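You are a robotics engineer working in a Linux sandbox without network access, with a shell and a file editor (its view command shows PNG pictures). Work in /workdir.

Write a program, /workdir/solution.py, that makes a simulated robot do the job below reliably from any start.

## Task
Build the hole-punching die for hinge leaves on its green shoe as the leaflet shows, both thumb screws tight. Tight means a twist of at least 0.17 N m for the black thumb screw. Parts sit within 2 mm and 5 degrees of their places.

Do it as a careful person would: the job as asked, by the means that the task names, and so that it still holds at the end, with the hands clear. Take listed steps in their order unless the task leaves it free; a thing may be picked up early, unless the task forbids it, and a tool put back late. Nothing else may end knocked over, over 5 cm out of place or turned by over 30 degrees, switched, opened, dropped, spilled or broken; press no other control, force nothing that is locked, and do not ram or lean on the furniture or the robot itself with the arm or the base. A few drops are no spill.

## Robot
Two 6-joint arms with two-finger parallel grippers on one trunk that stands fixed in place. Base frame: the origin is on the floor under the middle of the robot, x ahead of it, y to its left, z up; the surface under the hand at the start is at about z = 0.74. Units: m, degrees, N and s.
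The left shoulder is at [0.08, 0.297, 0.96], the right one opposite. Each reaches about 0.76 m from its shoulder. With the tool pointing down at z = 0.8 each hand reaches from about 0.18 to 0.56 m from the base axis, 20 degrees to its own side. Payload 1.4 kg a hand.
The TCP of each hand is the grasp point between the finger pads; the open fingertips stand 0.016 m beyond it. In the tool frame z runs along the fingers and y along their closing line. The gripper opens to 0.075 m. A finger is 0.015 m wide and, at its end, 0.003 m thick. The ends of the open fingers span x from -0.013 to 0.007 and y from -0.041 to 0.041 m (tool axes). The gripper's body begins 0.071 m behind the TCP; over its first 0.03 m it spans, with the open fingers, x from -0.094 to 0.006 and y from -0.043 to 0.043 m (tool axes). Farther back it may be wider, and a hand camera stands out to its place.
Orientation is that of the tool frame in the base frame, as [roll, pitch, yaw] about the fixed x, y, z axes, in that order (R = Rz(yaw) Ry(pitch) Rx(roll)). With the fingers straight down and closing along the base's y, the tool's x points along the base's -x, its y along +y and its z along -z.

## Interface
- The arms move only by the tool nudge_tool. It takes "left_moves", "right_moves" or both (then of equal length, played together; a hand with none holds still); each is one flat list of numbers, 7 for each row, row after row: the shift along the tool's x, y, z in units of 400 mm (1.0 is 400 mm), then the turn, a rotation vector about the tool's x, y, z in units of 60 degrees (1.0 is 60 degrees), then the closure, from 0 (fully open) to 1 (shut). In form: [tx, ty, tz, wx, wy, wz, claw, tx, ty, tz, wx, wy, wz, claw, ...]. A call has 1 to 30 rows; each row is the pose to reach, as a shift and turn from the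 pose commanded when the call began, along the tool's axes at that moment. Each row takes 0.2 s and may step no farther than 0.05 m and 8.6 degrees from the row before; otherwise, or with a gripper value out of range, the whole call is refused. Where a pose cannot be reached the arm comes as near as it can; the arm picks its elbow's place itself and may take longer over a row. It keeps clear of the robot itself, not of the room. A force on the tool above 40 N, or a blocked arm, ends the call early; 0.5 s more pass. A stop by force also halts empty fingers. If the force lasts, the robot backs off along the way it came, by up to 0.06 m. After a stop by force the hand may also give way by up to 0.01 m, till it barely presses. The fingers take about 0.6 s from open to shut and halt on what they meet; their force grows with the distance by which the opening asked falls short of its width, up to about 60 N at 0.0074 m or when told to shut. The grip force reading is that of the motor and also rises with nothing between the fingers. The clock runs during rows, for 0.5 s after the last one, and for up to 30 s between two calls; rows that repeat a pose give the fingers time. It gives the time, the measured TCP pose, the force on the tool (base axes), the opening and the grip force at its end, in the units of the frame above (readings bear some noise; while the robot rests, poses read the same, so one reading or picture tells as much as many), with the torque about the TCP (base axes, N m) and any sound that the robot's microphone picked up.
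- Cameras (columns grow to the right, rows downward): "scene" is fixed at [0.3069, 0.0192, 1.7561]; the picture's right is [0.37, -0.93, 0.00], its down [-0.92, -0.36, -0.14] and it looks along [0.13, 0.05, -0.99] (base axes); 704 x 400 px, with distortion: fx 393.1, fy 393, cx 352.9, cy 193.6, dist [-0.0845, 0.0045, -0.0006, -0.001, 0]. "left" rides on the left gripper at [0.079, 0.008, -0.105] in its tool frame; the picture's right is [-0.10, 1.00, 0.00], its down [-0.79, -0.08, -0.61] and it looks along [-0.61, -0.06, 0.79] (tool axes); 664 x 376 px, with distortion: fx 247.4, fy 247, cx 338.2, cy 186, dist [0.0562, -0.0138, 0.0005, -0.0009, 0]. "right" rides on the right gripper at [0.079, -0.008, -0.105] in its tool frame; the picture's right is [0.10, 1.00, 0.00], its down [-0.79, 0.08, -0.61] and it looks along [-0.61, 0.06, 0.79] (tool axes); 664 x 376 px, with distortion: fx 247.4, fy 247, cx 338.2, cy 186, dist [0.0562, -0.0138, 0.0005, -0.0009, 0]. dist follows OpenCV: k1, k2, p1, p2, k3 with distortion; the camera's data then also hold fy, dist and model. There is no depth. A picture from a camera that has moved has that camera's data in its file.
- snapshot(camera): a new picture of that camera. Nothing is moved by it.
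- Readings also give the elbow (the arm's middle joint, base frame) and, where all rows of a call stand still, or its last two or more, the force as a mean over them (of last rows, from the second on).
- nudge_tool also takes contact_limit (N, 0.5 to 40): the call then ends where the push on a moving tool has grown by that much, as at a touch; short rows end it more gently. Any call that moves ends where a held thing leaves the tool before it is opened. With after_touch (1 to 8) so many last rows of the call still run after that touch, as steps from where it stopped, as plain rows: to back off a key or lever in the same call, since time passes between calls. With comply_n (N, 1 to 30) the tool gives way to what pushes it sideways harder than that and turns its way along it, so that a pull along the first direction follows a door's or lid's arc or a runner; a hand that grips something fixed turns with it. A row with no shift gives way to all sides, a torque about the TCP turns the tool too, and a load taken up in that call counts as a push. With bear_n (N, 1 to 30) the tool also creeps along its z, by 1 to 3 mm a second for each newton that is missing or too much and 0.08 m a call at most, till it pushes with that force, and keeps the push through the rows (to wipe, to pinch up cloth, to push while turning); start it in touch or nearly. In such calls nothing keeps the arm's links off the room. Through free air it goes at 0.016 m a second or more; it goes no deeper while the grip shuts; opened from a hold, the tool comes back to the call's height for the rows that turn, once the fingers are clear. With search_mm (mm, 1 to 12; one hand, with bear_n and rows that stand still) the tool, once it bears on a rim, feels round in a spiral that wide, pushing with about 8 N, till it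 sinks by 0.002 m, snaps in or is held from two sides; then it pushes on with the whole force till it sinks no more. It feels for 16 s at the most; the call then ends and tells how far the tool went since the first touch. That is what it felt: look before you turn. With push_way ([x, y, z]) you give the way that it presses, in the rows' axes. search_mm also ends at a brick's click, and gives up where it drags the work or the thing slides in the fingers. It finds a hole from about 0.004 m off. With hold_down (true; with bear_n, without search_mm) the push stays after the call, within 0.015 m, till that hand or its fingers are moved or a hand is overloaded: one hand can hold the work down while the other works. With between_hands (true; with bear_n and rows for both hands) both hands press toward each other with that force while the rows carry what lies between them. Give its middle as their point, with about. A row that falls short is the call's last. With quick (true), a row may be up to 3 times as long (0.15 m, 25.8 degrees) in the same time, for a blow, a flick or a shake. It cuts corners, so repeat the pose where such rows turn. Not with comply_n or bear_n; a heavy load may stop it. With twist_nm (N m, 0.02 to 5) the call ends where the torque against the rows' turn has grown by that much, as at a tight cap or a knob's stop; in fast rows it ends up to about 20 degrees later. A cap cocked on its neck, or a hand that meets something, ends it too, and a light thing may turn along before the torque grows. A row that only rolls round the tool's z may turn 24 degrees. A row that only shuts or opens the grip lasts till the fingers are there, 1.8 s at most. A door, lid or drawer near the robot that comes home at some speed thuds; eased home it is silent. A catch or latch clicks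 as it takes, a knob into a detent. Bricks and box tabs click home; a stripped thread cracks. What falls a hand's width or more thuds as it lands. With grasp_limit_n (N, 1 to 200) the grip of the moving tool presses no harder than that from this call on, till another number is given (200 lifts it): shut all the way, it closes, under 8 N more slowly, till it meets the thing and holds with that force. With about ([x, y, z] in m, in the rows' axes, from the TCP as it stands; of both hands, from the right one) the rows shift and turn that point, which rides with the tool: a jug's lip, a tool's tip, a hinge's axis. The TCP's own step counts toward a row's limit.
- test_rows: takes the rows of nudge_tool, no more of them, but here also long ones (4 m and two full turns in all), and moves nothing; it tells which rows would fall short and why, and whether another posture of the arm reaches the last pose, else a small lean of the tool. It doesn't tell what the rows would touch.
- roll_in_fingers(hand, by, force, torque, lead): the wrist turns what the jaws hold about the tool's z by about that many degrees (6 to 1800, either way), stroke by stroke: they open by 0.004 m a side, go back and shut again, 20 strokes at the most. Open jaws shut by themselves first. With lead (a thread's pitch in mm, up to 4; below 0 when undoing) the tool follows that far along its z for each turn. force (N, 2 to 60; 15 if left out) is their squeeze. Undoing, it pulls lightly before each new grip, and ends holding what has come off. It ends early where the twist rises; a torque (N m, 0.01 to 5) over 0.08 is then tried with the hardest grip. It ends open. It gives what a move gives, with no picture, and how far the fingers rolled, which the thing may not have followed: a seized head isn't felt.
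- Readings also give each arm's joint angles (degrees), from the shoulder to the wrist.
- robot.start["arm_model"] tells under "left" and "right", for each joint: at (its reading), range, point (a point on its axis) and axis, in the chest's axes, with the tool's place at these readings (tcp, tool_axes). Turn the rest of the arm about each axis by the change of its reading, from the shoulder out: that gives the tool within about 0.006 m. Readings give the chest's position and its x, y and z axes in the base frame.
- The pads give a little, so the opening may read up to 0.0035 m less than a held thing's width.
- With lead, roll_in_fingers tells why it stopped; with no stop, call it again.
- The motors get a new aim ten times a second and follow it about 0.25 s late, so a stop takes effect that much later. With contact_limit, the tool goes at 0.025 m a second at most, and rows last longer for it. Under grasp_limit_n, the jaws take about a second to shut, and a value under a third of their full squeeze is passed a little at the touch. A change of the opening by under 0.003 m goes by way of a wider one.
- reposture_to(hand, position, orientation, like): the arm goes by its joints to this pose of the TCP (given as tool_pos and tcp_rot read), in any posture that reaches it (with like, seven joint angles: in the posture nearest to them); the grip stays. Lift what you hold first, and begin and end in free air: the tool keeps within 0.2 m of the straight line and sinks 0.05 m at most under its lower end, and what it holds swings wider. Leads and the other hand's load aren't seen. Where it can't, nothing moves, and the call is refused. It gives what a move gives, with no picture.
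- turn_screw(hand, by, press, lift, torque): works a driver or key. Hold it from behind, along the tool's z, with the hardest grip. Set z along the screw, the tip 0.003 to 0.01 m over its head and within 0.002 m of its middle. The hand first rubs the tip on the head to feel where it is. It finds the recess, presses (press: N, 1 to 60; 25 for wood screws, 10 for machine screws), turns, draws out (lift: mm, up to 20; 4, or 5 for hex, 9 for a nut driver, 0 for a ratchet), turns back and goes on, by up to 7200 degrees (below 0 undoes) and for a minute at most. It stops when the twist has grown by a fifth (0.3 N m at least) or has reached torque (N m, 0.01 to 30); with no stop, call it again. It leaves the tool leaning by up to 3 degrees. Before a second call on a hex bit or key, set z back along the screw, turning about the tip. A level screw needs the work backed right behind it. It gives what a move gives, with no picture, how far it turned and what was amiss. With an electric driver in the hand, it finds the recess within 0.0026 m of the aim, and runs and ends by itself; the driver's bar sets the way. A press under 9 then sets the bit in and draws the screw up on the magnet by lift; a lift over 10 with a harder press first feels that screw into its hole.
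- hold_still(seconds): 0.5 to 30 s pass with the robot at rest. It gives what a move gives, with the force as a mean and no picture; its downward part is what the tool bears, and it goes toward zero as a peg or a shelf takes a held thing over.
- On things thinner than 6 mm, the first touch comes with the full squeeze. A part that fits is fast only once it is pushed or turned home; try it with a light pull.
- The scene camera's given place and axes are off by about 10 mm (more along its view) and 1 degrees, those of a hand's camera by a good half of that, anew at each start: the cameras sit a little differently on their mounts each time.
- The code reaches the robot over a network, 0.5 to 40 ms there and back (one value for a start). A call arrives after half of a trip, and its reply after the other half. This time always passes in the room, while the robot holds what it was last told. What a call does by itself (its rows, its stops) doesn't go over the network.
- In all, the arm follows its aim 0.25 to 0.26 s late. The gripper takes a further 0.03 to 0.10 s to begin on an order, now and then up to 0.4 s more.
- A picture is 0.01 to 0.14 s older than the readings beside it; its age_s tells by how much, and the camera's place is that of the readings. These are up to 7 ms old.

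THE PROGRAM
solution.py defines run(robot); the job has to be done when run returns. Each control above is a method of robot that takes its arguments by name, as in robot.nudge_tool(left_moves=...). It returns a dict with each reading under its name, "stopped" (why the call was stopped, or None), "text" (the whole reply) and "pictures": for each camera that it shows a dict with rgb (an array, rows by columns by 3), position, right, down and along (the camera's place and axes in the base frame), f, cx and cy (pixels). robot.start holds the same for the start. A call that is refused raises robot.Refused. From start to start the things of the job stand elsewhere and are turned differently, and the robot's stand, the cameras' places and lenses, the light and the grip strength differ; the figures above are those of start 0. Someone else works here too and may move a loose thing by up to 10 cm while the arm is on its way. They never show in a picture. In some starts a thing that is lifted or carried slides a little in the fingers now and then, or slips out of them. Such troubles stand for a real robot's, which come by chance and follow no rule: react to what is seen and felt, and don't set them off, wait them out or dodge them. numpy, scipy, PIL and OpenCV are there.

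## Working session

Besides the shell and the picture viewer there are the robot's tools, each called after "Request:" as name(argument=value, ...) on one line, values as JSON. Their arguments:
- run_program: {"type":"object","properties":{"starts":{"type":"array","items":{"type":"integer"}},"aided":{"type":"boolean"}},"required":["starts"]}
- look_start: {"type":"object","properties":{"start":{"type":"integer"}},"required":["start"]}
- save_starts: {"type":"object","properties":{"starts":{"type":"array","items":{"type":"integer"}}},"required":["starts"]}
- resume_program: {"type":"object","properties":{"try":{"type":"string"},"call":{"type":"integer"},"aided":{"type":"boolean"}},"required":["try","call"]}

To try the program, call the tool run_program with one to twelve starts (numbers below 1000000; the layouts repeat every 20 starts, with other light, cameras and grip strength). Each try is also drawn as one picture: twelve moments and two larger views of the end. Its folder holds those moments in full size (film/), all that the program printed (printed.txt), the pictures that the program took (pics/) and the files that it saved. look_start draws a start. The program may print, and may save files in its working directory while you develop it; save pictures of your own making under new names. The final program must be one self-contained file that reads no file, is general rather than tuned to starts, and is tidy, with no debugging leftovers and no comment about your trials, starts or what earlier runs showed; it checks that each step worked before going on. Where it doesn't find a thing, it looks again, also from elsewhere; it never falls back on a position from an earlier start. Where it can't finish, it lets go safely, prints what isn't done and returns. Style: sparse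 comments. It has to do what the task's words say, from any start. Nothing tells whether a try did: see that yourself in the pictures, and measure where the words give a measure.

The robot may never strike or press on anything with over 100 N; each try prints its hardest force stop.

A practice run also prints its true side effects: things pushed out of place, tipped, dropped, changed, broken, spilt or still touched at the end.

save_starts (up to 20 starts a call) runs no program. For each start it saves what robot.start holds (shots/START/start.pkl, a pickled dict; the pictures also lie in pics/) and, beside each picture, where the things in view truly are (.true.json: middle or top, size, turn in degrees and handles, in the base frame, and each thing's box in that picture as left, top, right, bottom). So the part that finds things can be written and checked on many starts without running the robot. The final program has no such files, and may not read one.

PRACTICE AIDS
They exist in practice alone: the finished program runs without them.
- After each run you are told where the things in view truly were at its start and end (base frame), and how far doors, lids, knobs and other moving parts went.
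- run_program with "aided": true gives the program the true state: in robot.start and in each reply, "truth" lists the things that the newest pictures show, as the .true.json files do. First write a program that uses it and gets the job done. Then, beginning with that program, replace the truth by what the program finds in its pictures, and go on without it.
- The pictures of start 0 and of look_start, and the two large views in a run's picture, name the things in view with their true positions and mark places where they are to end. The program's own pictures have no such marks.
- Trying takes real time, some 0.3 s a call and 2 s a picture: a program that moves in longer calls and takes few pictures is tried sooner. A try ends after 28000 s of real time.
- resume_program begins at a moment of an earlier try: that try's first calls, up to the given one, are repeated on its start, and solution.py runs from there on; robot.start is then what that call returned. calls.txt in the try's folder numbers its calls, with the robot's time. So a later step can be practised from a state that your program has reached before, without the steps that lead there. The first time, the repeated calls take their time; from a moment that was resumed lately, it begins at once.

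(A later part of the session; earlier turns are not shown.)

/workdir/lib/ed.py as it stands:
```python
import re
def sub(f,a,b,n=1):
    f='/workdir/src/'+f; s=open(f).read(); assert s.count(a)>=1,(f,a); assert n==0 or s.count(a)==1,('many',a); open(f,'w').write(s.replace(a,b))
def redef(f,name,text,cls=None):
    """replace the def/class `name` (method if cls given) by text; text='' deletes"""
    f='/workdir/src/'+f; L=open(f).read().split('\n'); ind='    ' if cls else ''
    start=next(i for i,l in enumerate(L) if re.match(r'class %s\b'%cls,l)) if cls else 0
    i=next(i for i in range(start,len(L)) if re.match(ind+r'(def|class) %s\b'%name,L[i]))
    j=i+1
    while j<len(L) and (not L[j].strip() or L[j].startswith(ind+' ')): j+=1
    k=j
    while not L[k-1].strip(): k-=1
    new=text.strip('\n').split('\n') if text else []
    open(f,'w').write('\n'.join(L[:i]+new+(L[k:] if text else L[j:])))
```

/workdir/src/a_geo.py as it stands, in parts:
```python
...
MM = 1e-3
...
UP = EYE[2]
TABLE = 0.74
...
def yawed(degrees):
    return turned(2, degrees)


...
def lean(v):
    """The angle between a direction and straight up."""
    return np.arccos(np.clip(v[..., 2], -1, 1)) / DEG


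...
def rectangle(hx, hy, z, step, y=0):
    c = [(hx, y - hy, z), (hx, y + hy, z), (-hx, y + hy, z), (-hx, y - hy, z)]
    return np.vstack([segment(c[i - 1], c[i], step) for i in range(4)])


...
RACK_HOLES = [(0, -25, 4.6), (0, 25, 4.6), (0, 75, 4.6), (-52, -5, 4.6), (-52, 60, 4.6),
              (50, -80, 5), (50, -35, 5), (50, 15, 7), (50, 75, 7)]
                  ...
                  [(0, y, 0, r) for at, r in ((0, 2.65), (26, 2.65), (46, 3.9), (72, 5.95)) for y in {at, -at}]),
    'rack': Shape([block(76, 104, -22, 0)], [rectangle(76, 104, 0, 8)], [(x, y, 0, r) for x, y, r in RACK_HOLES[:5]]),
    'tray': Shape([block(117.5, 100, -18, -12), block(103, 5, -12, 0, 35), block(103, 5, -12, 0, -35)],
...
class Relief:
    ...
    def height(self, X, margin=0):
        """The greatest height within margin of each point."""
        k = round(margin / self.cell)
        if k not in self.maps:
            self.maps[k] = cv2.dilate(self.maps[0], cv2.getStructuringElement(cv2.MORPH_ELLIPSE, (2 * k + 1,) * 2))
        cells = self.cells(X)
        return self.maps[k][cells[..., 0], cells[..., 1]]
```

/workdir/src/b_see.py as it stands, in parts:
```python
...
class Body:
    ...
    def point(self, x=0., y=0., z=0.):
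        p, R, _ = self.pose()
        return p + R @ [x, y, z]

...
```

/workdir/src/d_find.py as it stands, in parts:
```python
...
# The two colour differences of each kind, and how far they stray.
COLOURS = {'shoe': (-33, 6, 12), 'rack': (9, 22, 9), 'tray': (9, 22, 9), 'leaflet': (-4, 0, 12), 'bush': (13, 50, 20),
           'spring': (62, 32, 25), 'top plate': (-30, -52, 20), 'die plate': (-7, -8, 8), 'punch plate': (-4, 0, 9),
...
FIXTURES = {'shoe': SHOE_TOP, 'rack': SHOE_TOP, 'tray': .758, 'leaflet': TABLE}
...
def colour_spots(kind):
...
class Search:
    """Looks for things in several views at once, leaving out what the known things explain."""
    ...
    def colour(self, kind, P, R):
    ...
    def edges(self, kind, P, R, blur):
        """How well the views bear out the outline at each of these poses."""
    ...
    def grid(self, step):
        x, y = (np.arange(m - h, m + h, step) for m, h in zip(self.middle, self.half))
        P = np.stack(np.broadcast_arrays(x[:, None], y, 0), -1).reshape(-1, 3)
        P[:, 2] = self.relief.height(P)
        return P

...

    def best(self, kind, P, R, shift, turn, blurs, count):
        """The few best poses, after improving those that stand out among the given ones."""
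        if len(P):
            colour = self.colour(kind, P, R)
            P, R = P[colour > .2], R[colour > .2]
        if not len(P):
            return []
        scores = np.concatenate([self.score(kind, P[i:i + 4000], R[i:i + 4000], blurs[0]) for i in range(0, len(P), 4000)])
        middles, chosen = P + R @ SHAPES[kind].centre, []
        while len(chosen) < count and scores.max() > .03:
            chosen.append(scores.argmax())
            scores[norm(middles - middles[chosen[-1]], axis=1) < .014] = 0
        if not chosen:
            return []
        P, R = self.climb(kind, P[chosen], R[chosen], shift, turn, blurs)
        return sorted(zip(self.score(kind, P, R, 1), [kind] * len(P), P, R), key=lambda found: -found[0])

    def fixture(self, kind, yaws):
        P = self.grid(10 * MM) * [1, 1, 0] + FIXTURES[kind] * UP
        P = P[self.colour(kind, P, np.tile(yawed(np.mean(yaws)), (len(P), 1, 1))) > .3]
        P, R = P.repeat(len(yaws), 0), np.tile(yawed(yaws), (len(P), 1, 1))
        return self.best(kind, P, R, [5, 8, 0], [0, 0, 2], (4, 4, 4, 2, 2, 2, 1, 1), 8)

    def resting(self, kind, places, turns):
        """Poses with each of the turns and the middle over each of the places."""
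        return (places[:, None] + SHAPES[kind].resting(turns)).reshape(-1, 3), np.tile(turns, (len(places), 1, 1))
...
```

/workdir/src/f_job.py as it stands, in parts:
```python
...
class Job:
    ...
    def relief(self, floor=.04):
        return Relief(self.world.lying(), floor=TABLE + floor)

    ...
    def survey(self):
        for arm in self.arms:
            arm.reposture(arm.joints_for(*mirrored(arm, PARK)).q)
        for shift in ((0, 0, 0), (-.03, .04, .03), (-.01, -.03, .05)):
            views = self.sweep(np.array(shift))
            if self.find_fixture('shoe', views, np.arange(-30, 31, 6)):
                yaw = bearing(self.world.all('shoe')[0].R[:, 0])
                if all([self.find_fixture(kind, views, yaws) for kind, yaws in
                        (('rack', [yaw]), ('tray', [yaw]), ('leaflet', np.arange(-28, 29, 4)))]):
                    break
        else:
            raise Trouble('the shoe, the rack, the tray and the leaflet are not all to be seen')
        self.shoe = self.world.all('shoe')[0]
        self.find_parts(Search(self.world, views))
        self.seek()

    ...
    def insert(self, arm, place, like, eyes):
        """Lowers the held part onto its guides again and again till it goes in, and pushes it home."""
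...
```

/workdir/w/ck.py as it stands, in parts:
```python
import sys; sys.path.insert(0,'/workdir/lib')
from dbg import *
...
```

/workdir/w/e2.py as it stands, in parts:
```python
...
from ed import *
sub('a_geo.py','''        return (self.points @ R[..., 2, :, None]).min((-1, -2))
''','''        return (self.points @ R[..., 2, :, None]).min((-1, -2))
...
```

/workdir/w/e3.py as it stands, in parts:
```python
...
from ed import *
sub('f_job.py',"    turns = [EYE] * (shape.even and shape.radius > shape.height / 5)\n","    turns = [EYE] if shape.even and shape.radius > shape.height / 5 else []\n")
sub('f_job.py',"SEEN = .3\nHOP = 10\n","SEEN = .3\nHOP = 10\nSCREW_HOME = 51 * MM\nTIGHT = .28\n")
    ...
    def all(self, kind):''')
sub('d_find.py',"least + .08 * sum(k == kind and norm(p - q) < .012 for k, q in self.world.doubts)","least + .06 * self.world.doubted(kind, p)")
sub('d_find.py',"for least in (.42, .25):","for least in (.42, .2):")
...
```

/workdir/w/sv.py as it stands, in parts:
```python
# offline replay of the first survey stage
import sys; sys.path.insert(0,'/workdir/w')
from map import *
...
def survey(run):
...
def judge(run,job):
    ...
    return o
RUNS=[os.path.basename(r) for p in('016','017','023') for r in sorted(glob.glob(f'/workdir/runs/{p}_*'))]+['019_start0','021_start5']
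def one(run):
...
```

```bash
cd /workdir; sed -i "s/,'021_start5'\]/]/" w/sv.py; cat > w/x2.py <<'E'
import sys; sys.path.insert(0,'/workdir/w')
from sv import *
Job.find_parts=lambda s,x:None
orig=Search.fixture
def fx(s,kind,yaws):
    f=orig(s,kind,yaws)
    if kind in('rack','tray'):
        sh=s.world.all('shoe')[0]; P=(sh.point(-.0195,.282,0) if kind=='rack' else sh.point(-.01,-.27,-.004))[None]
        print(' ',kind,[('%.2f'%x[0],((x[2]-sh.p)@sh.R*1000)[:2].round().astype(int).tolist()) for x in f[:4]],'true colour %.2f'%s.colour(kind,P,sh.R[None])[0],'edges',s.edges(kind,P,sh.R[None],1),s.edges(kind,P,sh.R[None],4))
    return f
Search.fixture=fx
for run in sys.argv[1:]:
    job,views=survey(run); print(judge(run,job)[:60],[sorted(round(float(v.shares.get(job.world.all(k)[0],0)),2) for v in views)[-3:] for k in ('rack','tray')])
E
time python w/x2.py 023_start13 023_start19 017_start39 016_start17
```

```text
  rack [('0.22', [-51, -271]), ('0.22', [-51, -271]), ('0.22', [-51, -271]), ('0.13', [142, 542])] true colour 0.14 edges [0.465] [0.769]
  tray [('0.34', [-11, -270]), ('0.34', [-11, -270]), ('0.34', [-11, -270]), ('0.10', [97, 547])] true colour 0.39 edges [0.442] [0.622]
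start13 r[ -50 -273] t[ -10 -270] l[199 -77] -pillar[0.435,  [[0.27, 0.56, 0.58], [0.59, 0.85, 0.87]]
  rack [('0.41', [-17, 276]), ('0.35', [-17, 276]), ('0.32', [-54, -273]), ('0.32', [-54, -273])] true colour 0.83 edges [0.327] [0.714]
  tray [('0.47', [-10, -269]), ('0.47', [-10, -269]), ('0.47', [-10, -269]), ('0.47', [-9, -269])] true colour 0.65 edges [0.455] [0.727]
start19 r[-19 275] t[ -11 -270] l[215 -58] -pillar[0.485, 0. [[0.58, 0.73, 0.83], [0.64, 0.65, 0.7]]
  rack [('0.43', [-18, 276]), ('0.43', [-18, 276]), ('0.43', [-18, 276]), ('0.32', [-54, -273])] true colour 0.94 edges [0.334] [0.739]
  tray [('0.48', [-10, -269]), ('0.48', [-10, -269]), ('0.48', [-10, -269]), ('0.48', [-10, -269])] true colour 0.71 edges [0.475] [0.753]
start39 r[-19 276] t[ -11 -270] l[215 -58] -pillar[0.485, 0. [[0.65, 0.73, 0.86], [0.65, 0.67, 0.69]]
  rack [('0.51', [-19, 274]), ('0.51', [-19, 274]), ('0.51', [-19, 274]), ('0.51', [-19, 274])] true colour 0.92 edges [0.425] [0.852]
  tray [('0.53', [-11, -270]), ('0.53', [-11, -270]), ('0.53', [-11, -270]), ('0.50', [-8, -270])] true colour 0.77 edges [0.522] [0.795]
start17 r[-19 281] t[ -10 -270] l[197 -84] -pillar[0.535, 0. [[0.69, 0.76, 0.79], [0.79, 0.81, 0.9]]
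real	0m46.289s
user	0m42.222s
sys	0m2.340s
```

```bash
cd /workdir; cp -r src w/src_023; python - <<'E'
import sys; sys.path.insert(0,'/workdir/lib')
from ed import *
sub('a_geo.py',"[rectangle(76, 104, 0, 8)], [(x, y, 0, r) for x, y, r in RACK_HOLES[:5]])","[rectangle(76, 104, 0, 8), rectangle(76, 104, -22, 12)],\n                  [(x, y, 0, r) for x, y, r in RACK_HOLES[:5]])")
sub('d_find.py',"'rack': (9, 22, 9), 'tray': (9, 22, 9)","'rack': (8, 19, 12), 'tray': (8, 19, 12)")
redef('d_find.py','fixture','''
    def fixture(self, kind, yaws):
        P, R = self.grid(10 * MM) * [1, 1, 0] + FIXTURES[kind] * UP, yawed(np.mean(yaws))
        P = P[self.relief.height(P[:, None] + colour_spots(kind) @ R.T).max(1) < TABLE + MM]
        P = P[self.colour(kind, P, np.tile(R, (len(P), 1, 1))) > (.3 if len(yaws) > 1 else 0)]
        P, R = P.repeat(len(yaws), 0), np.tile(yawed(yaws), (len(P), 1, 1))
        return self.best(kind, P, R, [5, 8, 0], [0, 0, 2], (4, 4, 4, 2, 2, 2, 1, 1), 8, .05)
''','Search')
sub('d_find.py',"def best(self, kind, P, R, shift, turn, blurs, count):","def best(self, kind, P, R, shift, turn, blurs, count, likeness=.2):")
sub('d_find.py',"P, R = P[colour > .2], R[colour > .2]","P, R = P[colour > likeness], R[colour > likeness]")
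sub('f_job.py',"(('rack', [yaw]), ('tray', [yaw]),","(('tray', [yaw]), ('rack', [yaw]),")
E
time python w/x2.py 023_start13 023_start19 017_start39 016_start17 023_start4 017_start23
```

```text
  tray [('0.43', [-11, -269]), ('0.43', [-11, -269]), ('0.43', [-11, -269]), ('0.25', [-76, -268])] true colour 0.71 edges [0.393] [0.632]
  rack [('0.42', [-19, 280]), ('0.42', [-19, 280]), ('0.23', [78, 546]), ('0.23', [76, 546])] true colour 0.38 edges [0.545] [0.925]
start13 r[-20 282] t[ -10 -270] l[199 -77] -pillar[0.435, 0. [[0.77, 0.81, 0.84], [0.56, 0.58, 0.72]]
  tray [('0.39', [-7, -267]), ('0.39', [-7, -267]), ('0.39', [-7, -267]), ('0.39', [-8, -267])] true colour 0.70 edges [0.266] [0.584]
  rack [('0.64', [-19, 281]), ('0.64', [-19, 281]), ('0.64', [-19, 281]), ('0.64', [-19, 281])] true colour 0.95 edges [0.614] [1.01]
start19 r[-19 282] t[ -11 -270] l[215 -58] -pillar[0.485, 0. [[0.76, 0.78, 0.8], [0.64, 0.66, 0.7]]
  tray [('0.39', [-8, -268]), ('0.39', [-6, -268]), ('0.39', [-7, -268]), ('0.39', [-5, -268])] true colour 0.74 edges [0.323] [0.617]
  rack [('0.66', [-19, 282]), ('0.66', [-19, 282]), ('0.65', [-19, 282]), ('0.65', [-19, 282])] true colour 0.91 edges [0.652] [1.029]
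start39 r[-19 282] t[ -11 -270] l[215 -58] -pillar[0.485, 0. [[0.83, 0.84, 0.88], [0.64, 0.67, 0.68]]
  tray [('0.50', [-9, -269]), ('0.50', [-9, -268]), ('0.50', [-9, -268]), ('0.49', [-9, -268])] true colour 0.93 edges [0.439] [0.75]
  rack [('0.66', [-19, 281]), ('0.66', [-19, 281]), ('0.66', [-19, 281]), ('0.66', [-19, 281])] true colour 0.96 edges [0.617] [1.117]
start17 r[-19 281] t[ -10 -270] l[197 -84] -pillar[0.535, 0. [[0.7, 0.76, 0.76], [0.79, 0.82, 0.89]]
  tray [('0.33', [-10, -267]), ('0.33', [-9, -268]), ('0.22', [-8, -404]), ('0.21', [-9, -330])] true colour 0.75 edges [0.269] [0.452]
  rack [('0.65', [-18, 281]), ('0.65', [-18, 281]), ('0.65', [-18, 281]), ('0.65', [-18, 281])] true colour 0.90 edges [0.591] [1.032]
start4 r[-19 281] t[ -10 -270] l[203  78] -pillar[0.585, 0.2 [[0.79, 0.83, 0.84], [0.56, 0.58, 0.59]]
  tray [('0.45', [-10, -268]), ('0.45', [-10, -268]), ('0.29', [19, -267]), ('0.27', [63, -267])] true colour 0.71 edges [0.355] [0.584]
  rack [('0.61', [-19, 280]), ('0.61', [-19, 280]), ('0.61', [-19, 280]), ('0.61', [-19, 280])] true colour 0.94 edges [0.575] [1.015]
start23 r[-19 282] t[ -10 -270] l[216 -54] -pillar[0.535, 0. [[0.79, 0.79, 0.81], [0.54, 0.59, 0.64]]
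real	1m14.061s
user	1m8.709s
sys	0m3.476s
```

```bash
cd /workdir; python - <<'E'
import sys; sys.path.insert(0,'/workdir/lib')
from ed import *
sub('f_job.py',"(('tray', [yaw]), ('rack', [yaw]),","(('rack', [yaw]), ('tray', [yaw]),")
E
cat > w/x3.py <<'E'
import sys; sys.path.insert(0,'/workdir/w')
from sv import *
for name in ('standing','fallen'):
    def wrap_(orig,name):
        def f(s,kind,places):
            r=orig(s,kind,places)
            if kind in ('punch','dowel'): print(name,kind,[('%.2f'%x[0],x[2][:2].round(3).tolist(),int(lean(x[3][:,2]))) for x in r[:5]])
            return r
        return f
    setattr(Search,name,wrap_(getattr(Search,name),name))
for run in sys.argv[1:]:
    job,views=survey(run); print(judge(run,job))
E
(python w/x3.py 023_start18 > w/o1.txt &  python w/x3.py 023_start13 > w/o2.txt; wait); cat w/o1.txt w/o2.txt | cut -c1-260
```

```text
standing punch [('0.55', [0.386, 0.387], 0), ('0.39', [0.348, 0.134], 3), ('0.21', [0.265, 0.121], 7), ('0.20', [0.513, 0.146], 6), ('0.17', [0.438, -0.128], 4)]
fallen punch [('0.46', [0.428, 0.112], 97), ('0.33', [0.406, 0.43], 93), ('0.30', [0.36, 0.428], 105), ('0.30', [0.414, 0.431], 94), ('0.29', [0.446, 0.431], 88)]
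standing punch [('0.36', [0.346, 0.133], 2), ('0.23', [0.264, 0.12], 7), ('0.20', [0.444, -0.131], 13), ('0.16', [0.301, 0.034], 9), ('0.16', [0.263, 0.157], 4)]
start18 r[-20 282] t[ -10 -270] l[228  -4] (screw) -punch[0.433, 0.124] traces 1
standing punch [('0.49', [0.471, 0.293], 1), ('0.43', [0.357, 0.174], 2), ('0.41', [0.232, 0.143], 1), ('0.17', [0.545, 0.042], 7), ('0.16', [0.269, 0.18], 2)]
fallen punch [('0.35', [0.421, 0.467], 94), ('0.35', [0.432, 0.468], 90), ('0.35', [0.414, 0.466], 99), ('0.34', [0.443, 0.467], 86), ('0.31', [0.474, 0.467], 86)]
standing punch [('0.42', [0.232, 0.143], 1), ('0.22', [0.303, 0.143], 5), ('0.16', [0.542, 0.039], 4), ('0.15', [0.275, 0.201], 3), ('0.15', [0.519, 0.153], 12)]
start13 r[-20 282] t[ -10 -270] l[199 -77] ~punch[-3.  2.  1.]-16 (screw) traces 0
```

```bash
cd /workdir; cp w/dev_solution.py solution.py; cat solution.py; wc -l src/*.py; cat lib/build.py lib/ed.py lib/dbg.py
```

```text
import sys; sys.path.insert(0,'/workdir/lib')
from dbg import *
def run(robot): dev_run(robot)
   363 src/a_geo.py
   352 src/b_see.py
   308 src/c_arm.py
   235 src/d_find.py
   246 src/e_plan.py
   662 src/f_job.py
  2166 total
import glob,os
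def text(): return ''.join(open(f).read() for f in sorted(glob.glob('/workdir/src/[a-z]_*.py')))
def load():
    import types,sys
    m=types.ModuleType('main'); sys.modules['main']=m
    for f in sorted(glob.glob('/workdir/src/[a-z]_*.py')): exec(compile(open(f).read(),f,'exec'),m.__dict__)
    return m
import re
def sub(f,a,b,n=1):
    f='/workdir/src/'+f; s=open(f).read(); assert s.count(a)>=1,(f,a); assert n==0 or s.count(a)==1,('many',a); open(f,'w').write(s.replace(a,b))
def redef(f,name,text,cls=None):
    """replace the def/class `name` (method if cls given) by text; text='' deletes"""
    f='/workdir/src/'+f; L=open(f).read().split('\n'); ind='    ' if cls else ''
    start=next(i for i,l in enumerate(L) if re.match(r'class %s\b'%cls,l)) if cls else 0
    i=next(i for i in range(start,len(L)) if re.match(ind+r'(def|class) %s\b'%name,L[i]))
    j=i+1
    while j<len(L) and (not L[j].strip() or L[j].startswith(ind+' ')): j+=1
    k=j
    while not L[k-1].strip(): k-=1
    new=text.strip('\n').split('\n') if text else []
    open(f,'w').write('\n'.join(L[:i]+new+(L[k:] if text else L[j:])))
import os; os.environ['OMP_NUM_THREADS']='1'; os.environ['OPENBLAS_NUM_THREADS']='1'
import pickle,time,numpy as np,cv2,build
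cv2.setNumThreads(1)
M=build.load()
from main import *
np.set_printoptions(precision=3,suppress=True,linewidth=170)
NAMES={'guide pillar':'pillar','dowel':'dowel','red die spring':'spring','black die plate':'die plate','gold die bush':'bush','hole punch':'punch','silver punch plate':'punch plate','blue top plate':'top plate','black thumb screw':'screw'}
def grid(ims,n,name='/workdir/w/a.png',s=1):
    ims=[np.ascontiguousarray(i) for i in ims]
    ims=[np.dstack([i]*3) if i.ndim==2 else i for i in ims]
    h=max(i.shape[0] for i in ims); w=max(i.shape[1] for i in ims)
    ims=[np.pad(i,((0,h-i.shape[0]),(0,w-i.shape[1]),(0,0))) for i in ims]
    while len(ims)%n: ims.append(np.zeros_like(ims[0]))
    g=np.vstack([np.hstack(ims[i:i+n]) for i in range(0,len(ims),n)])
    if s!=1: g=cv2.resize(g,None,fx=s,fy=s,interpolation=cv2.INTER_CUBIC if s>1 else cv2.INTER_AREA)
    cv2.imwrite(name,g[...,::-1])
def overlay(v,s=2,at=None,half=(80,60),dots=True,gain=1):
    im=cv2.resize(np.clip(v.rgb*float(gain),0,255).astype(np.uint8),None,fx=s,fy=s,interpolation=cv2.INTER_CUBIC)
    for o in getattr(v,'outlines',[]) if dots else []:
        v0=(v.p,v.R); 
        for u in (o.uv+o.shift@o.twist+.5)*s-.5: cv2.circle(im,(int(u[0]*16),int(u[1]*16)),10,(255,0,255) if o.fit>.2 else (255,255,0),-1,cv2.LINE_AA,4)
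    if at is not None:
        u=(v.project(at) if len(at)==3 else np.array(at)); u=np.clip(u,half,v.size-half).astype(int)
        im=im[(u[1]-half[1])*s:(u[1]+half[1])*s,(u[0]-half[0])*s:(u[0]+half[0])*s]
    return im
class Log:
    def __init__(s,robot):
        s.r=robot; s.log=[('start',{},robot.start)]; s.start=robot.start; s.Refused=robot.Refused; s.truth=robot.start.get('truth')
    def __getattr__(s,n):
        if n.startswith('__'): raise AttributeError(n)
        def f(**k):
            r=getattr(s.r,n)(**k); s.log.append((n,k,r)); s.truth=r.get('truth') or s.truth; return r
        return f
    def note(s,**k): s.log.append(('note',k,{}))
    def save(s): pickle.dump(s.log,open('log.pkl','wb'))
def seed(world,truth):
    pil=min([t['centre'] for t in truth if t['name']=='guide pillar'],key=lambda c:c[1]); sh=np.array([pil[0]-.03,pil[1]-.295,.762])
    shoe=world.add('shoe',sh,EYE,.01,.01)
    world.add('rack',sh+[-.02,.28,0],EYE,3,.3); world.add('tray',sh+[-.055,-.26,-.004],EYE,4,.3)
    for t in truth:
        k=NAMES.get(t['name'])
        if not k or t['tilt']>3: continue
        R=yawed(t['yaw']+90) if 'plate' in k else EYE
        world.add(k,np.array(t['centre'])-UP*SHAPES[k].height/2,R,.5,[.2,.2,.6] if t['tilt']==0 else 2)
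    return shoe
import hashlib,traceback
Log.__getstate__=lambda s:{}
def key(r): return hashlib.md5(repr((round(r['t'],1),r['left_joint angles'],r['right_joint angles'])).encode()).hexdigest()[:10]
def checkpoint(robot,obj,label=''):
    r=robot.hold_still(seconds=.5); n=sum(x[0] not in('note','start') for x in robot.log)+getattr(robot,'base',0)
    pickle.dump((n,obj),open(f'ck_{n}.pkl','wb')); print(f'[checkpoint {label}: call {n} t={r["t"]} cpu={time.process_time():.0f}]')
def restore(robot):
    robot.base=0
    if robot.start['t']==0: return None
    f='/workdir/runs/%s/ck_%s.pkl'%tuple(open('/workdir/resume.txt').read().split())
    robot.base,obj=pickle.load(open(f,'rb')); w=obj if isinstance(obj,World) else obj.world
    for a in w.arms: a.robot=robot; q=a.state.q; a.read(robot.start); print('resume diff',a.state.q-q)
    if hasattr(obj,'robot'): obj.robot=robot
    for b in w.bodies: b.shape=SHAPES[b.kind]
    return obj
def keep(robot,v,tag=''):
    robot.note(view=dict(tag=tag,rgb=v.rgb,p=v.p,R=v.R,focal=v.focal,centre=v.centre,dist=v.dist,side=v.arm.name,tool=v.arm.tool(v.state)[:2],
        bodies=[(b.kind,)+b.pose()[:2] for b in v.arm.world.bodies],dots=[(o.body.kind,o.fit,o.uv+o.shift@o.twist) for o in getattr(v,'outlines',[])]))
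def kept(run):
    out=[]
    for n,k,r in pickle.load(open(f'/workdir/runs/{run}/log.pkl','rb')):
        if n=='note' and 'view' in k:
            v=View.__new__(View); v.__dict__.update(k['view']); v.size=np.array(v.rgb.shape[1::-1]); v.cache={}; out.append(v)
    return out
def show(v,s=2,at=None,half=(80,60),dots=True,gain=1):
    im=cv2.resize(np.clip(v.rgb*float(gain),0,255).astype(np.uint8),None,fx=s,fy=s,interpolation=cv2.INTER_CUBIC)
    for k,f,uv in v.dots if dots else []:
        for u in (uv+.5)*s-.5: cv2.circle(im,(int(u[0]*16),int(u[1]*16)),9,(255,0,255) if f>.2 else (255,255,0),-1,cv2.LINE_AA,4)
    if at is not None:
        u=(v.project(np.array(at)) if len(at)==3 else np.array(at)); u=np.clip(u,half,v.size-half).astype(int)
        im=np.ascontiguousarray(im[(u[1]-half[1])*s:(u[1]+half[1])*s,(u[0]-half[0])*s:(u[0]+half[0])*s])
    cv2.putText(im,v.tag,(3,14),0,.45,(255,255,0),1,cv2.LINE_AA)
    return im

class Quiet:
    """send prints to out.txt so that the tool reply stays short"""
    def __enter__(s):
        import sys; s.old=sys.stdout; sys.stdout=open('out.txt','w',buffering=1)
    def __exit__(s,*a):
        import sys; sys.stdout.close(); sys.stdout=s.old

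def replay_survey(run):
    log=pickle.load(open(f'/workdir/runs/{run}/log.pkl','rb'))
    class Rb: start=log[0][2]
    w=World(); A={n:Arm(Rb,w,n) for n in ('left','right')}; V={n:[] for n in A}
    for n,k,r in log[1:]:
        if n=='nudge_tool':
            for s in A:
                if s+'_moves' in k: A[s].read(r)
        if n=='snapshot' and k['camera'] in A and len(V[k['camera']])<6: V[k['camera']].append(View(r['pictures'][k['camera']],A[k['camera']]))
    T={}
    for n,k,r in log:
        for t in r.get('truth') or []: T[t['name'],tuple(np.round(t['centre'],2))]=t
    return w,V,list(T.values())
def dev(*a): pass
M.dev=dev

STATE={'robot':None,'last':''}
def fmt(x):
    if isinstance(x,Body):
        return inhand(x) if x.holder else '%s %s lean %.1f'%(x.kind,x.p.round(4),lean(x.R[:,2]))
    if isinstance(x,np.ndarray): return np.array2string(x,precision=3 if abs(x).max()<1 and abs(x).max()>.3 and len(x)==3 and x[2]>.7 else 1,floatmode='fixed',sign=' ')
    if isinstance(x,(float,np.floating)): return '%.2f'%x
    if isinstance(x,list): return '['+' '.join(map(fmt,x))+']'
    return str(x)
def inhand(b):
    P=b.world.P[b.slot,b.slot]; return 'foot %s axis %s sd %s'%((b.p*1000).round(1),np.degrees(np.arctan2(-b.R[:2,2],-b.R[2,2])).round(1),np.sqrt(np.diag(P))[:3].round(4)*1000)
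def now(robot): return next(r['t'] for n,k,r in robot.log[::-1] if 't' in r)
def dev(what,*a):
    robot=STATE['robot']
    if robot is None: return
    if what=='print':
        STATE['last']=' '.join(map(fmt,a)); print('%4.0f'%now(robot),STATE['last'])
    elif what=='views':
        for v in a[0]: keep(robot,v,'%d %s t%.0f'%(sum(n=='note' and 'view' in k for n,k,r in robot.log),v.arm.name[0],now(robot)))
        if a[1]: dev('print','   look',[v.shares.get(a[1],-1.) for v in a[0]],a[1])
    elif what=='checkpoint': checkpoint(robot,*a)
    else: robot.note(**{what:a})
M.dev=dev
def slim(r): return {k:v for k,v in r.items() if k!='pictures'}
Log.save=lambda s: pickle.dump([(n,k,slim(r)) for n,k,r in s.log],open('log.pkl','wb'))
def dev_run(robot,after=None):
    robot=Log(robot); STATE['robot']=robot
    with Quiet():
        try:
            job=restore(robot) or Job(robot)
            (after or Job.build)(job)
        except Exception: traceback.print_exc(file=sys.stdout)
        print('END t=%.0f cpu=%.0f'%(now(robot),time.process_time()))
    robot.save()
import sys
def dev_run(robot):
    robot=Log(robot); STATE['robot']=robot; t0=time.time()
    with Quiet():
        try: M.run(robot)
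        except Exception: traceback.print_exc(file=sys.stdout)
        print('END t=%.0f cpu=%.0f real=%.0f'%(now(robot),time.process_time(),time.time()-t0))
    robot.save()
def checkpoint(robot,obj,label=''):
    n=sum(x[0] not in('note','start') for x in robot.log)
    pickle.dump((n,obj),open(f'ck_{n}.pkl','wb')); print(f'[checkpoint {label}: call {n} t={now(robot)} cpu={time.process_time():.0f}]')
```

```bash
cd /workdir; cat src/a_geo.py
```

```text
"""Builds the hole-punching die: dowels, die plate, bushes, pillars, springs, punch plate, punches, top plate, screws.

One Kalman filter holds the errors of both arms and the poses of all things. It is fed by fitting the things'
edges to the pictures of the hand cameras. Lengths are in m, joint angles in degrees.
"""
import cv2
import numpy as np
from scipy.spatial import ConvexHull
from scipy.spatial.transform import Rotation

MM = 1e-3
DEG = np.pi / 180
EYE = np.eye(3)
UP = EYE[2]
TABLE = 0.74
norm = np.linalg.norm


# ---------------------------------------------------------------- geometry

def skew(v):
    return np.array([[0, -v[2], v[1]], [v[2], 0, -v[0]], [-v[1], v[0], 0]])


def cross(a, b):
    return np.stack([a[..., 1] * b[..., 2] - a[..., 2] * b[..., 1], a[..., 2] * b[..., 0] - a[..., 0] * b[..., 2],
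                     a[..., 0] * b[..., 1] - a[..., 1] * b[..., 0]], -1)


def unit(v):
    return v / (norm(v, axis=-1, keepdims=True) + 1e-12)


def rot(v):
    return cv2.Rodrigues(np.asarray(v, float))[0]


def apply(R, v):
    return (R @ np.asarray(v)[..., None])[..., 0]


def rotvec(R):
    return Rotation.from_matrix(R).as_rotvec()


def turned(axis, degrees):
    """Turns about the x, y or z axis (0, 1, 2) by one angle or by a stack of them."""
    a = np.asarray(degrees)[..., None, None] * DEG
    K = skew(EYE[axis])
    return EYE + np.sin(a) * K + (1 - np.cos(a)) * (K @ K)


def yawed(degrees):
    return turned(2, degrees)


def bearing(v):
    return np.arctan2(v[..., 1], v[..., 0]) / DEG


def lean(v):
    """The angle between a direction and straight up."""
    return np.arccos(np.clip(v[..., 2], -1, 1)) / DEG


def wrap(angle, period=360):
    return (angle + period / 2) % period - period / 2


def swing(a, b):
    """The shortest rotation vector that turns direction a into b."""
    axis = cross(a, b)
    return unit(axis) * np.arctan2(norm(axis), a @ b)


def lever(r):
    """Carries a twist (shift, turn) over to the point that lies r farther on."""
    A = np.eye(6)
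    A[:3, 3:] = -skew(r)
    return A


def twice(R):
    return np.kron(np.eye(2), R)


def tool_axes(heading, tilt):
    """Fingers down, then swung by tilt toward heading; they close on a level line."""
    return yawed(heading) @ turned(1, -tilt) @ np.diag([-1., 1, -1])


# ---------------------------------------------------------------- kinematics

JOINT_LOW = np.array([-148, -88, 24, -88, 2, -118.])
JOINT_HIGH = np.array([173, 118, 175, 88, 178, 118.])
LINK_MASS = np.array([1.47, .98, .47, .4, .7])


def forward(side, q):
    """Tool pose, and a point and the direction of each joint axis. side is 1 for left, -1 for right."""
    points = np.array([[.06, 0, .96], [.08, 0, .96], [.08, 0, 1.224], [.02, 0, 1.469], [.02, 0, 1.543],
                       [.02, 0, 1.543], [.064, -.1663 * side, 1.543]]) + [0, .3 * side, 0]
    axes = np.array([[0, 0, -side], [0, 1, 0], [0, 1, 0], [0, 1, 0], [-side, 0, 0], [0, 1, 0.]])
    R, p = EYE, np.zeros(3)
    for i in range(6):
        r = rot(axes[i] * q[i] * DEG)
        points[i], axes[i], p, R = R @ points[i] + p, R @ axes[i], p + R @ (points[i] - r @ points[i]), R @ r
    return R @ points[6] + p, R @ np.array([[1, 0, 0], [0, 0, -side], [0, side, 0]]), points[:6], axes


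def inverse(side, p, R):
    """Joint angles for a tool pose, or for a stack of poses; nan where it is out of reach."""
    x, z = R[..., 0], R[..., 2]
    wrist = p - .044 * x - .1663 * z - [.06, .3 * side, .96]
    a = np.arctan2(wrist[..., 1], wrist[..., 0])
    out = np.stack([np.cos(a), np.sin(a), 0 * a], -1)
    pitch = np.arctan2((z * out).sum(-1), z[..., 2]) % (2 * np.pi)
    r = (wrist * out).sum(-1) - .02 - .074 * np.sin(pitch)
    h = wrist[..., 2] - .074 * np.cos(pitch)
    upper, fore = .264, np.hypot(.06, .245)
    c = (r * r + h * h - upper ** 2 - fore ** 2) / (2 * upper * fore)
    bend = np.where(abs(c) <= 1, np.arccos(np.clip(c, -1, 1)), np.nan)
    q2 = np.arctan2(r, h) - np.arctan2(fore * np.sin(bend), upper + fore * np.cos(bend))
    q3 = bend + np.arctan2(.06, .245)
    q5 = np.arccos(np.clip(-side * cross(out, z)[..., 2], -1, 1))
    x0 = np.cos(pitch)[..., None] * out - np.sin(pitch)[..., None] * UP
    q6 = np.arctan2((cross(x0, x) * z).sum(-1), (x0 * x).sum(-1))
    return np.stack([-side * a, q2, q3, pitch - q2 - q3, q5, -side * q6], -1) / DEG


def joint_room(q):
    """Degrees left to the nearest joint limit."""
    return np.nan_to_num(np.minimum(q - JOINT_LOW, JOINT_HIGH - q).min(-1), nan=-99)


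def jacobian(p, points, axes):
    """Twist of the tool at p for one degree of each joint."""
    return np.vstack([cross(axes, p - points).T, axes.T]) * DEG


def gravity_torque(R, points, axes):
    centres = np.vstack([(points[1:4] + points[2:5]) / 2, points[4] + np.outer([.02, .08], R[:, 2])])
    moments = cross(centres[None] - points[:, None], np.outer(LINK_MASS, -9.8 * UP)[None])
    return np.triu((moments * axes[:, None]).sum(-1), -1).sum(1)


# ---------------------------------------------------------------- shapes

def segment(a, b, step):
    a, b = np.array(a, float), np.array(b, float)
    n = max(1, round(norm(b - a) / step))
    return np.c_[a + np.outer((np.arange(n) + .5) / n, b - a), np.tile((b - a) / n, (n, 1))]


def circle(x, y, z, r, n):
    a = (np.arange(n) + .5) * 2 * np.pi / n
    c, s = r * np.cos(a), r * np.sin(a)
    return np.c_[x + c, y + s, z + 0 * a, -s * 2 * np.pi / n, c * 2 * np.pi / n, 0 * a]


def rectangle(hx, hy, z, step, y=0):
    c = [(hx, y - hy, z), (hx, y + hy, z), (-hx, y + hy, z), (-hx, y - hy, z)]
    return np.vstack([segment(c[i - 1], c[i], step) for i in range(4)])


def corners(xs, ys, zs):
    return np.array([[x, y, z] for x in xs for y in ys for z in zs], float)


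class Solid:
    """A convex piece, from its corners in mm."""

    def __init__(self, points):
        self.points = np.array(points, float) * MM
        planes = np.unique(ConvexHull(self.points).equations.round(5), axis=0)
        self.normals, self.offsets = planes[:, :3], planes[:, 3]
        self.centre = self.points.mean(0)
        self.radius = norm(self.points - self.centre, axis=1).max()

    def distance(self, X):
        return (X @ self.normals.T + self.offsets).max(-1)

    def hides(self, eye, X, margin):
        rays = X - eye
        hidden = norm(cross(unit(rays), self.centre - eye), axis=1) < self.radius + 2 * abs(margin)
        if hidden.any():
            slope = rays[hidden] @ self.normals.T + 1e-12
            t = (margin - self.offsets - self.normals @ eye) / slope
            enter = np.where(slope < 0, t, 0).max(1).clip(0)
            hidden[hidden] = enter < np.where(slope > 0, t, 1).min(1).clip(None, 1)
        return hidden


def block(hx, hy, z0, z1, y=0):
    return Solid(corners((-hx, hx), (y - hy, y + hy), (z0, z1)))


class Shape:
    """Solids, and edges given as rows of a point and a step along the edge, in mm."""
    round = False

    def __init__(self, solids, edges, holes=(), mass=0.):
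        self.solids, self.mass = solids, mass
        rims = [circle(x, y, z, r, int(8 + 2 * r)) for x, y, z, r in holes]
        self.lines = np.vstack(list(edges) + rims) * MM
        self.is_hole = np.arange(len(self.lines)) >= sum(map(len, edges))
        self.points = points = np.vstack([s.points for s in solids])
        self.height = points[:, 2].max()
        self.centre = (points.min(0) + points.max(0)) / 2
        self.reach = norm(points - self.centre, axis=1).max()

    def edges(self, eye):
        return self.lines, self.is_hole

    def sketch(self, eyes):
        """A few edges for each of many eyes, which of them show, and the turn about z that they need."""
        thin = len(self.lines) // 60 + 1
        lines, solid = self.lines[::thin] * np.repeat([1, thin], 3), self.solids[0]
        on_face = abs(lines[:, :3] @ solid.normals.T + solid.offsets) < 1e-5
        facing = eyes @ solid.normals.T + solid.offsets > 0
        return lines[None].astype(np.float32), (facing @ on_face.T) | ~on_face.any(1), np.zeros(len(eyes))

    def lowest(self, R):
        return (self.points @ R[..., 2, :, None]).min((-1, -2))

    def resting(self, R):
        """Where the origin lies when the middle is over a point on which the shape rests."""
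        return -(R @ self.centre) * [1, 1, 0] - self.lowest(R)[..., None] * UP


class Plate(Shape):
    def __init__(self, width, length, height, holes, mass):
        hx, hy = width / 2, length / 2
        edges = [rectangle(hx, hy, height, 4), rectangle(hx, hy, 0, 6)]
        edges += [segment(c, c + UP * height, 4) for c in corners((-hx, hx), (-hy, hy), (0,))]
        rims = [(0, y, height, r) for at, r in holes for y in {at, -at}]
        super().__init__([block(hx, hy, 0, height)], edges, rims, mass)
        self.width, self.length = width * MM, length * MM


class Turned(Shape):
    """A part that is round about its z, from pieces (r0, z0, r1, z1) and the heights of its crisp rims."""
    round = True

    def __init__(self, pieces, crisp, mass, bore=0):
        profile = np.array([(0, pieces[0][1])] + [p for piece in pieces for p in (piece[:2], piece[2:])] + [(0, pieces[-1][3])])
        profile = profile[np.r_[True, norm(np.diff(profile, axis=0), axis=1) > 0]]
        faces = unit(np.diff(profile, axis=0))[:, ::-1] * [1, -1]
        rims, sides = [], []
        for (r, z), before, after in zip(profile[1:-1], faces[:-1], faces[1:]):
            if before[0] * after[1] - before[1] * after[0] > 0:
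                rims.append(circle(0, 0, z, r, int(8 + 2.5 * r)))
                sides += [np.r_[before, after, z in crisp]] * len(rims[-1])
        groups = np.split(np.array(pieces), [i + 1 for i in range(len(pieces) - 1) if pieces[i + 1][0] > pieces[i][2]])
        solids = [Solid(np.vstack([circle(0, 0, z, r, 12)[:, :3] for r, z in group.reshape(-1, 2)])) for group in groups]
        super().__init__(solids, rims, [(0, 0, pieces[-1][3], bore)] if bore else (), mass)
        self.sides = np.array(sides + [(0, 1, 0, 1, 1)] * (len(self.lines) - len(sides)))
        self.flanks = np.vstack([segment((r0, 0, z0), (r1, 0, z1), 1.8) for r0, z0, r1, z1 in pieces]) * MM
        self.pieces = np.array(pieces) * MM
        self.radius = self.pieces[:, ::2].max()
        self.shaft = self.pieces[self.pieces[:, 1] < .015, ::2].max()
        self.even = self.shaft == self.radius
        self.lying = max(range(60, 91), key=lambda a: self.lowest(turned(1, a)) - (turned(1, a) @ self.centre)[2])
        self.sketches = np.array([self.outline_from(level) for level in np.arange(-82.5, 90, 15)], np.float32)

    def outline_from(self, elevation, count=28):
        eye = self.centre + .25 * np.array([np.cos(elevation * DEG), 0, np.sin(elevation * DEG)])
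        lines = self.edges(eye)[0]
        lines = lines[~np.any([solid.hides(eye, lines[:, :3], -.2 * MM) for solid in self.solids], 0)]
        length = norm(cross(lines[:, 3:], unit(eye - self.centre)), axis=1)
        chosen = np.searchsorted(length.cumsum(), (np.arange(count) + .5) * length.sum() / count)
        return np.c_[lines[chosen, :3], lines[chosen, 3:] * (length.sum() / count / length[chosen])[:, None]]

    def sketch(self, eyes):
        level = (np.arcsin(unit(eyes - self.centre)[:, 2]) / DEG + 90) // 15
        return self.sketches[level.astype(int)], True, np.arctan2(eyes[:, 1], eyes[:, 0])

    def edges(self, eye):
        sight = eye - self.lines[:, :3]
        sight = np.c_[(sight[:, :2] * unit(self.lines[:, :2])).sum(1), sight[:, 2]]
        first, second = ((sight * self.sides[:, k:k + 2]).sum(1) > 0 for k in (0, 2))
        shown = (first != second) | first & (self.sides[:, 4] > 0)
        lines = [self.lines[shown]]
        r, _, z, dr, _, dz = self.flanks.T
        opening = np.arccos(np.clip((r + dr / dz * (eye[2] - z)) / norm(eye[:2]), -1, 1))
        for sign in (1, -1):
            a = np.arctan2(eye[1], eye[0]) + sign * opening
            c, s = np.cos(a), np.sin(a)
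            lines.append(np.c_[r * c, r * s, z, dr * c, dr * s, dz][abs(np.sin(opening)) > .3])
        lines = np.vstack(lines)
        return lines, np.r_[self.is_hole[shown], np.zeros(len(lines) - shown.sum(), bool)]


SHOE_TOP = 0.762
RACK_HOLES = [(0, -25, 4.6), (0, 25, 4.6), (0, 75, 4.6), (-52, -5, 4.6), (-52, 60, 4.6),
              (50, -80, 5), (50, -35, 5), (50, 15, 7), (50, 75, 7)]
SHAPES = {
    'shoe': Shape([block(40, 98, -22, 0), block(50, 125, -22, -17)]
                  + [Solid(block(7, 7, -17, -11).points / MM + c) for c in corners((-37, 37), (-112, 112), (0,))],
                  [rectangle(40, 98, 0, 6), rectangle(50, 125, -17, 8), rectangle(40, 98, -17, 10)],
                  [(0, y, 0, r) for at, r in ((0, 2.65), (26, 2.65), (46, 3.9), (72, 5.95)) for y in {at, -at}]),
    'rack': Shape([block(76, 104, -22, 0)], [rectangle(76, 104, 0, 8), rectangle(76, 104, -22, 12)],
                  [(x, y, 0, r) for x, y, r in RACK_HOLES[:5]]),
    'tray': Shape([block(117.5, 100, -18, -12), block(103, 5, -12, 0, 35), block(103, 5, -12, 0, -35)],
                  [rectangle(117.5, 100, -12, 10), rectangle(103, 5, 0, 10, 35), rectangle(103, 5, 0, 10, -35)]),
    'leaflet': Shape([Solid(np.vstack([corners((0, 280), (-212, 212), (0,)), corners((140,), (-212, 212), (263,))]))],
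                     [segment((0, -212, 0), (0, 212, 0), 10)] + [segment((0, y, 0), (94, y, 176.6), 10) for y in (-212, 212)]),
    'dowel': Turned([(2.4, 0, 4, 1.6), (4, 1.6, 4, 34.4), (4, 34.4, 2.4, 36)], [], .014),
    'pillar': Turned([(4.3, 0, 6, 1.7), (6, 1.7, 6, 90.3), (6, 90.3, 4.3, 92)], [], .08),
    'bush': Turned([(6.3, 0, 7, .7), (7, .7, 7, 19)], [19], .02, 3),
    'spring': Turned([(10, .4, 11.3, 2.4), (11.3, 2.4, 11.3, 43.4), (11.3, 43.4, 10, 45.4)], [], .04),
    'punch': Turned([(2.5, 0, 2.5, 6), (2.5, 6, 4, 9.5), (4, 9.5, 4, 33), (6, 33, 6, 40.4), (6, 40.4, 5.4, 41)], [41], .018),
    'screw': Turned([(3, 0, 4, 1.2), (4, 1.2, 4, 20), (7, 20, 7, 29), (12.3, 29, 12.3, 38), (12.3, 38, 11.4, 39)], [20], .03),
    'die plate': Plate(40, 114, 10, ((0, 7.2), (26, 7.2), (46, 4.2)), .3),
    'punch plate': Plate(42, 174, 10, ((0, 4.2), (26, 4.2), (46, 3.5), (72, 6.3)), .2),
    'top plate': Plate(42, 174, 15, ((46, 4.3), (72, 6.3)), .3),
}

# One finger in mm, y outward from its pad.
FINGER_OUTLINE = np.array([[-54.8, 2.3, -40], [-34.1, 1.1, -15], [-7, -.1, 16], [4.5, -.1, 16], [6, .2, 16],
                           [6, 2.7, 16], [5.6, 7.8, -10.5], [5.6, 22.1, -45]])
FINGER_SECTIONS = [corners((-7, 6), (0, 2.8), (16,)), corners((-30, 6), (0, 7.8), (-10.5,)),
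                   corners((-84, 6), (0, 33), (-71,))]
PADS = np.array([0, 0, 10 * MM])
FINGER_SOLIDS = {sign: [Solid(np.vstack(FINGER_SECTIONS[i:i + 2]) * [1, sign, 1]) for i in (0, 1)] for sign in (1, -1)}


class Relief:
    """The height of the things over a patch of the table."""

    def __init__(self, bodies, centre=(.5, 0), half=(.45, .7), cell=3 * MM, floor=TABLE):
        self.cell, self.corner = cell, np.array(centre[:2]) - half
        self.size = (2 * np.array(half) / cell).astype(int)
        self.maps = {0: np.full(self.size, floor, np.float32)}
        for body in bodies:
            p, R, _ = body.pose()
            for solid in body.shape.solids:
                self.add(solid, p, R)

    def cells(self, X):
        return ((X[..., :2] - self.corner) / self.cell + .5).astype(np.int32).clip(0, self.size - 1)

    def add(self, solid, p, R):
        cells = self.cells(solid.points @ R.T + p)
        (i0, j0), (i1, j1) = cells.min(0), cells.max(0) + 1
        x, y = np.ogrid[i0:i1, j0:j1]
        top, bottom = np.inf, -np.inf
        for n, d in zip(solid.normals @ R.T, solid.offsets):
            room = -d - n[0] * (x * self.cell + self.corner[0] - p[0]) - n[1] * (y * self.cell + self.corner[1] - p[1])
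            if n[2] > -1e-6:
                top = np.minimum(top, room / max(n[2], 1e-6))
            else:
                bottom = np.maximum(bottom, room / n[2])
        patch = self.maps[0][i0:i1, j0:j1]
        patch[:] = np.where(top >= bottom, np.maximum(patch, top + p[2]), patch)

    def height(self, X, margin=0):
        """The greatest height within margin of each point."""
        k = round(margin / self.cell)
        if k not in self.maps:
            self.maps[k] = cv2.dilate(self.maps[0], cv2.getStructuringElement(cv2.MORPH_ELLIPSE, (2 * k + 1,) * 2))
        cells = self.cells(X)
        return self.maps[k][cells[..., 0], cells[..., 1]]
```

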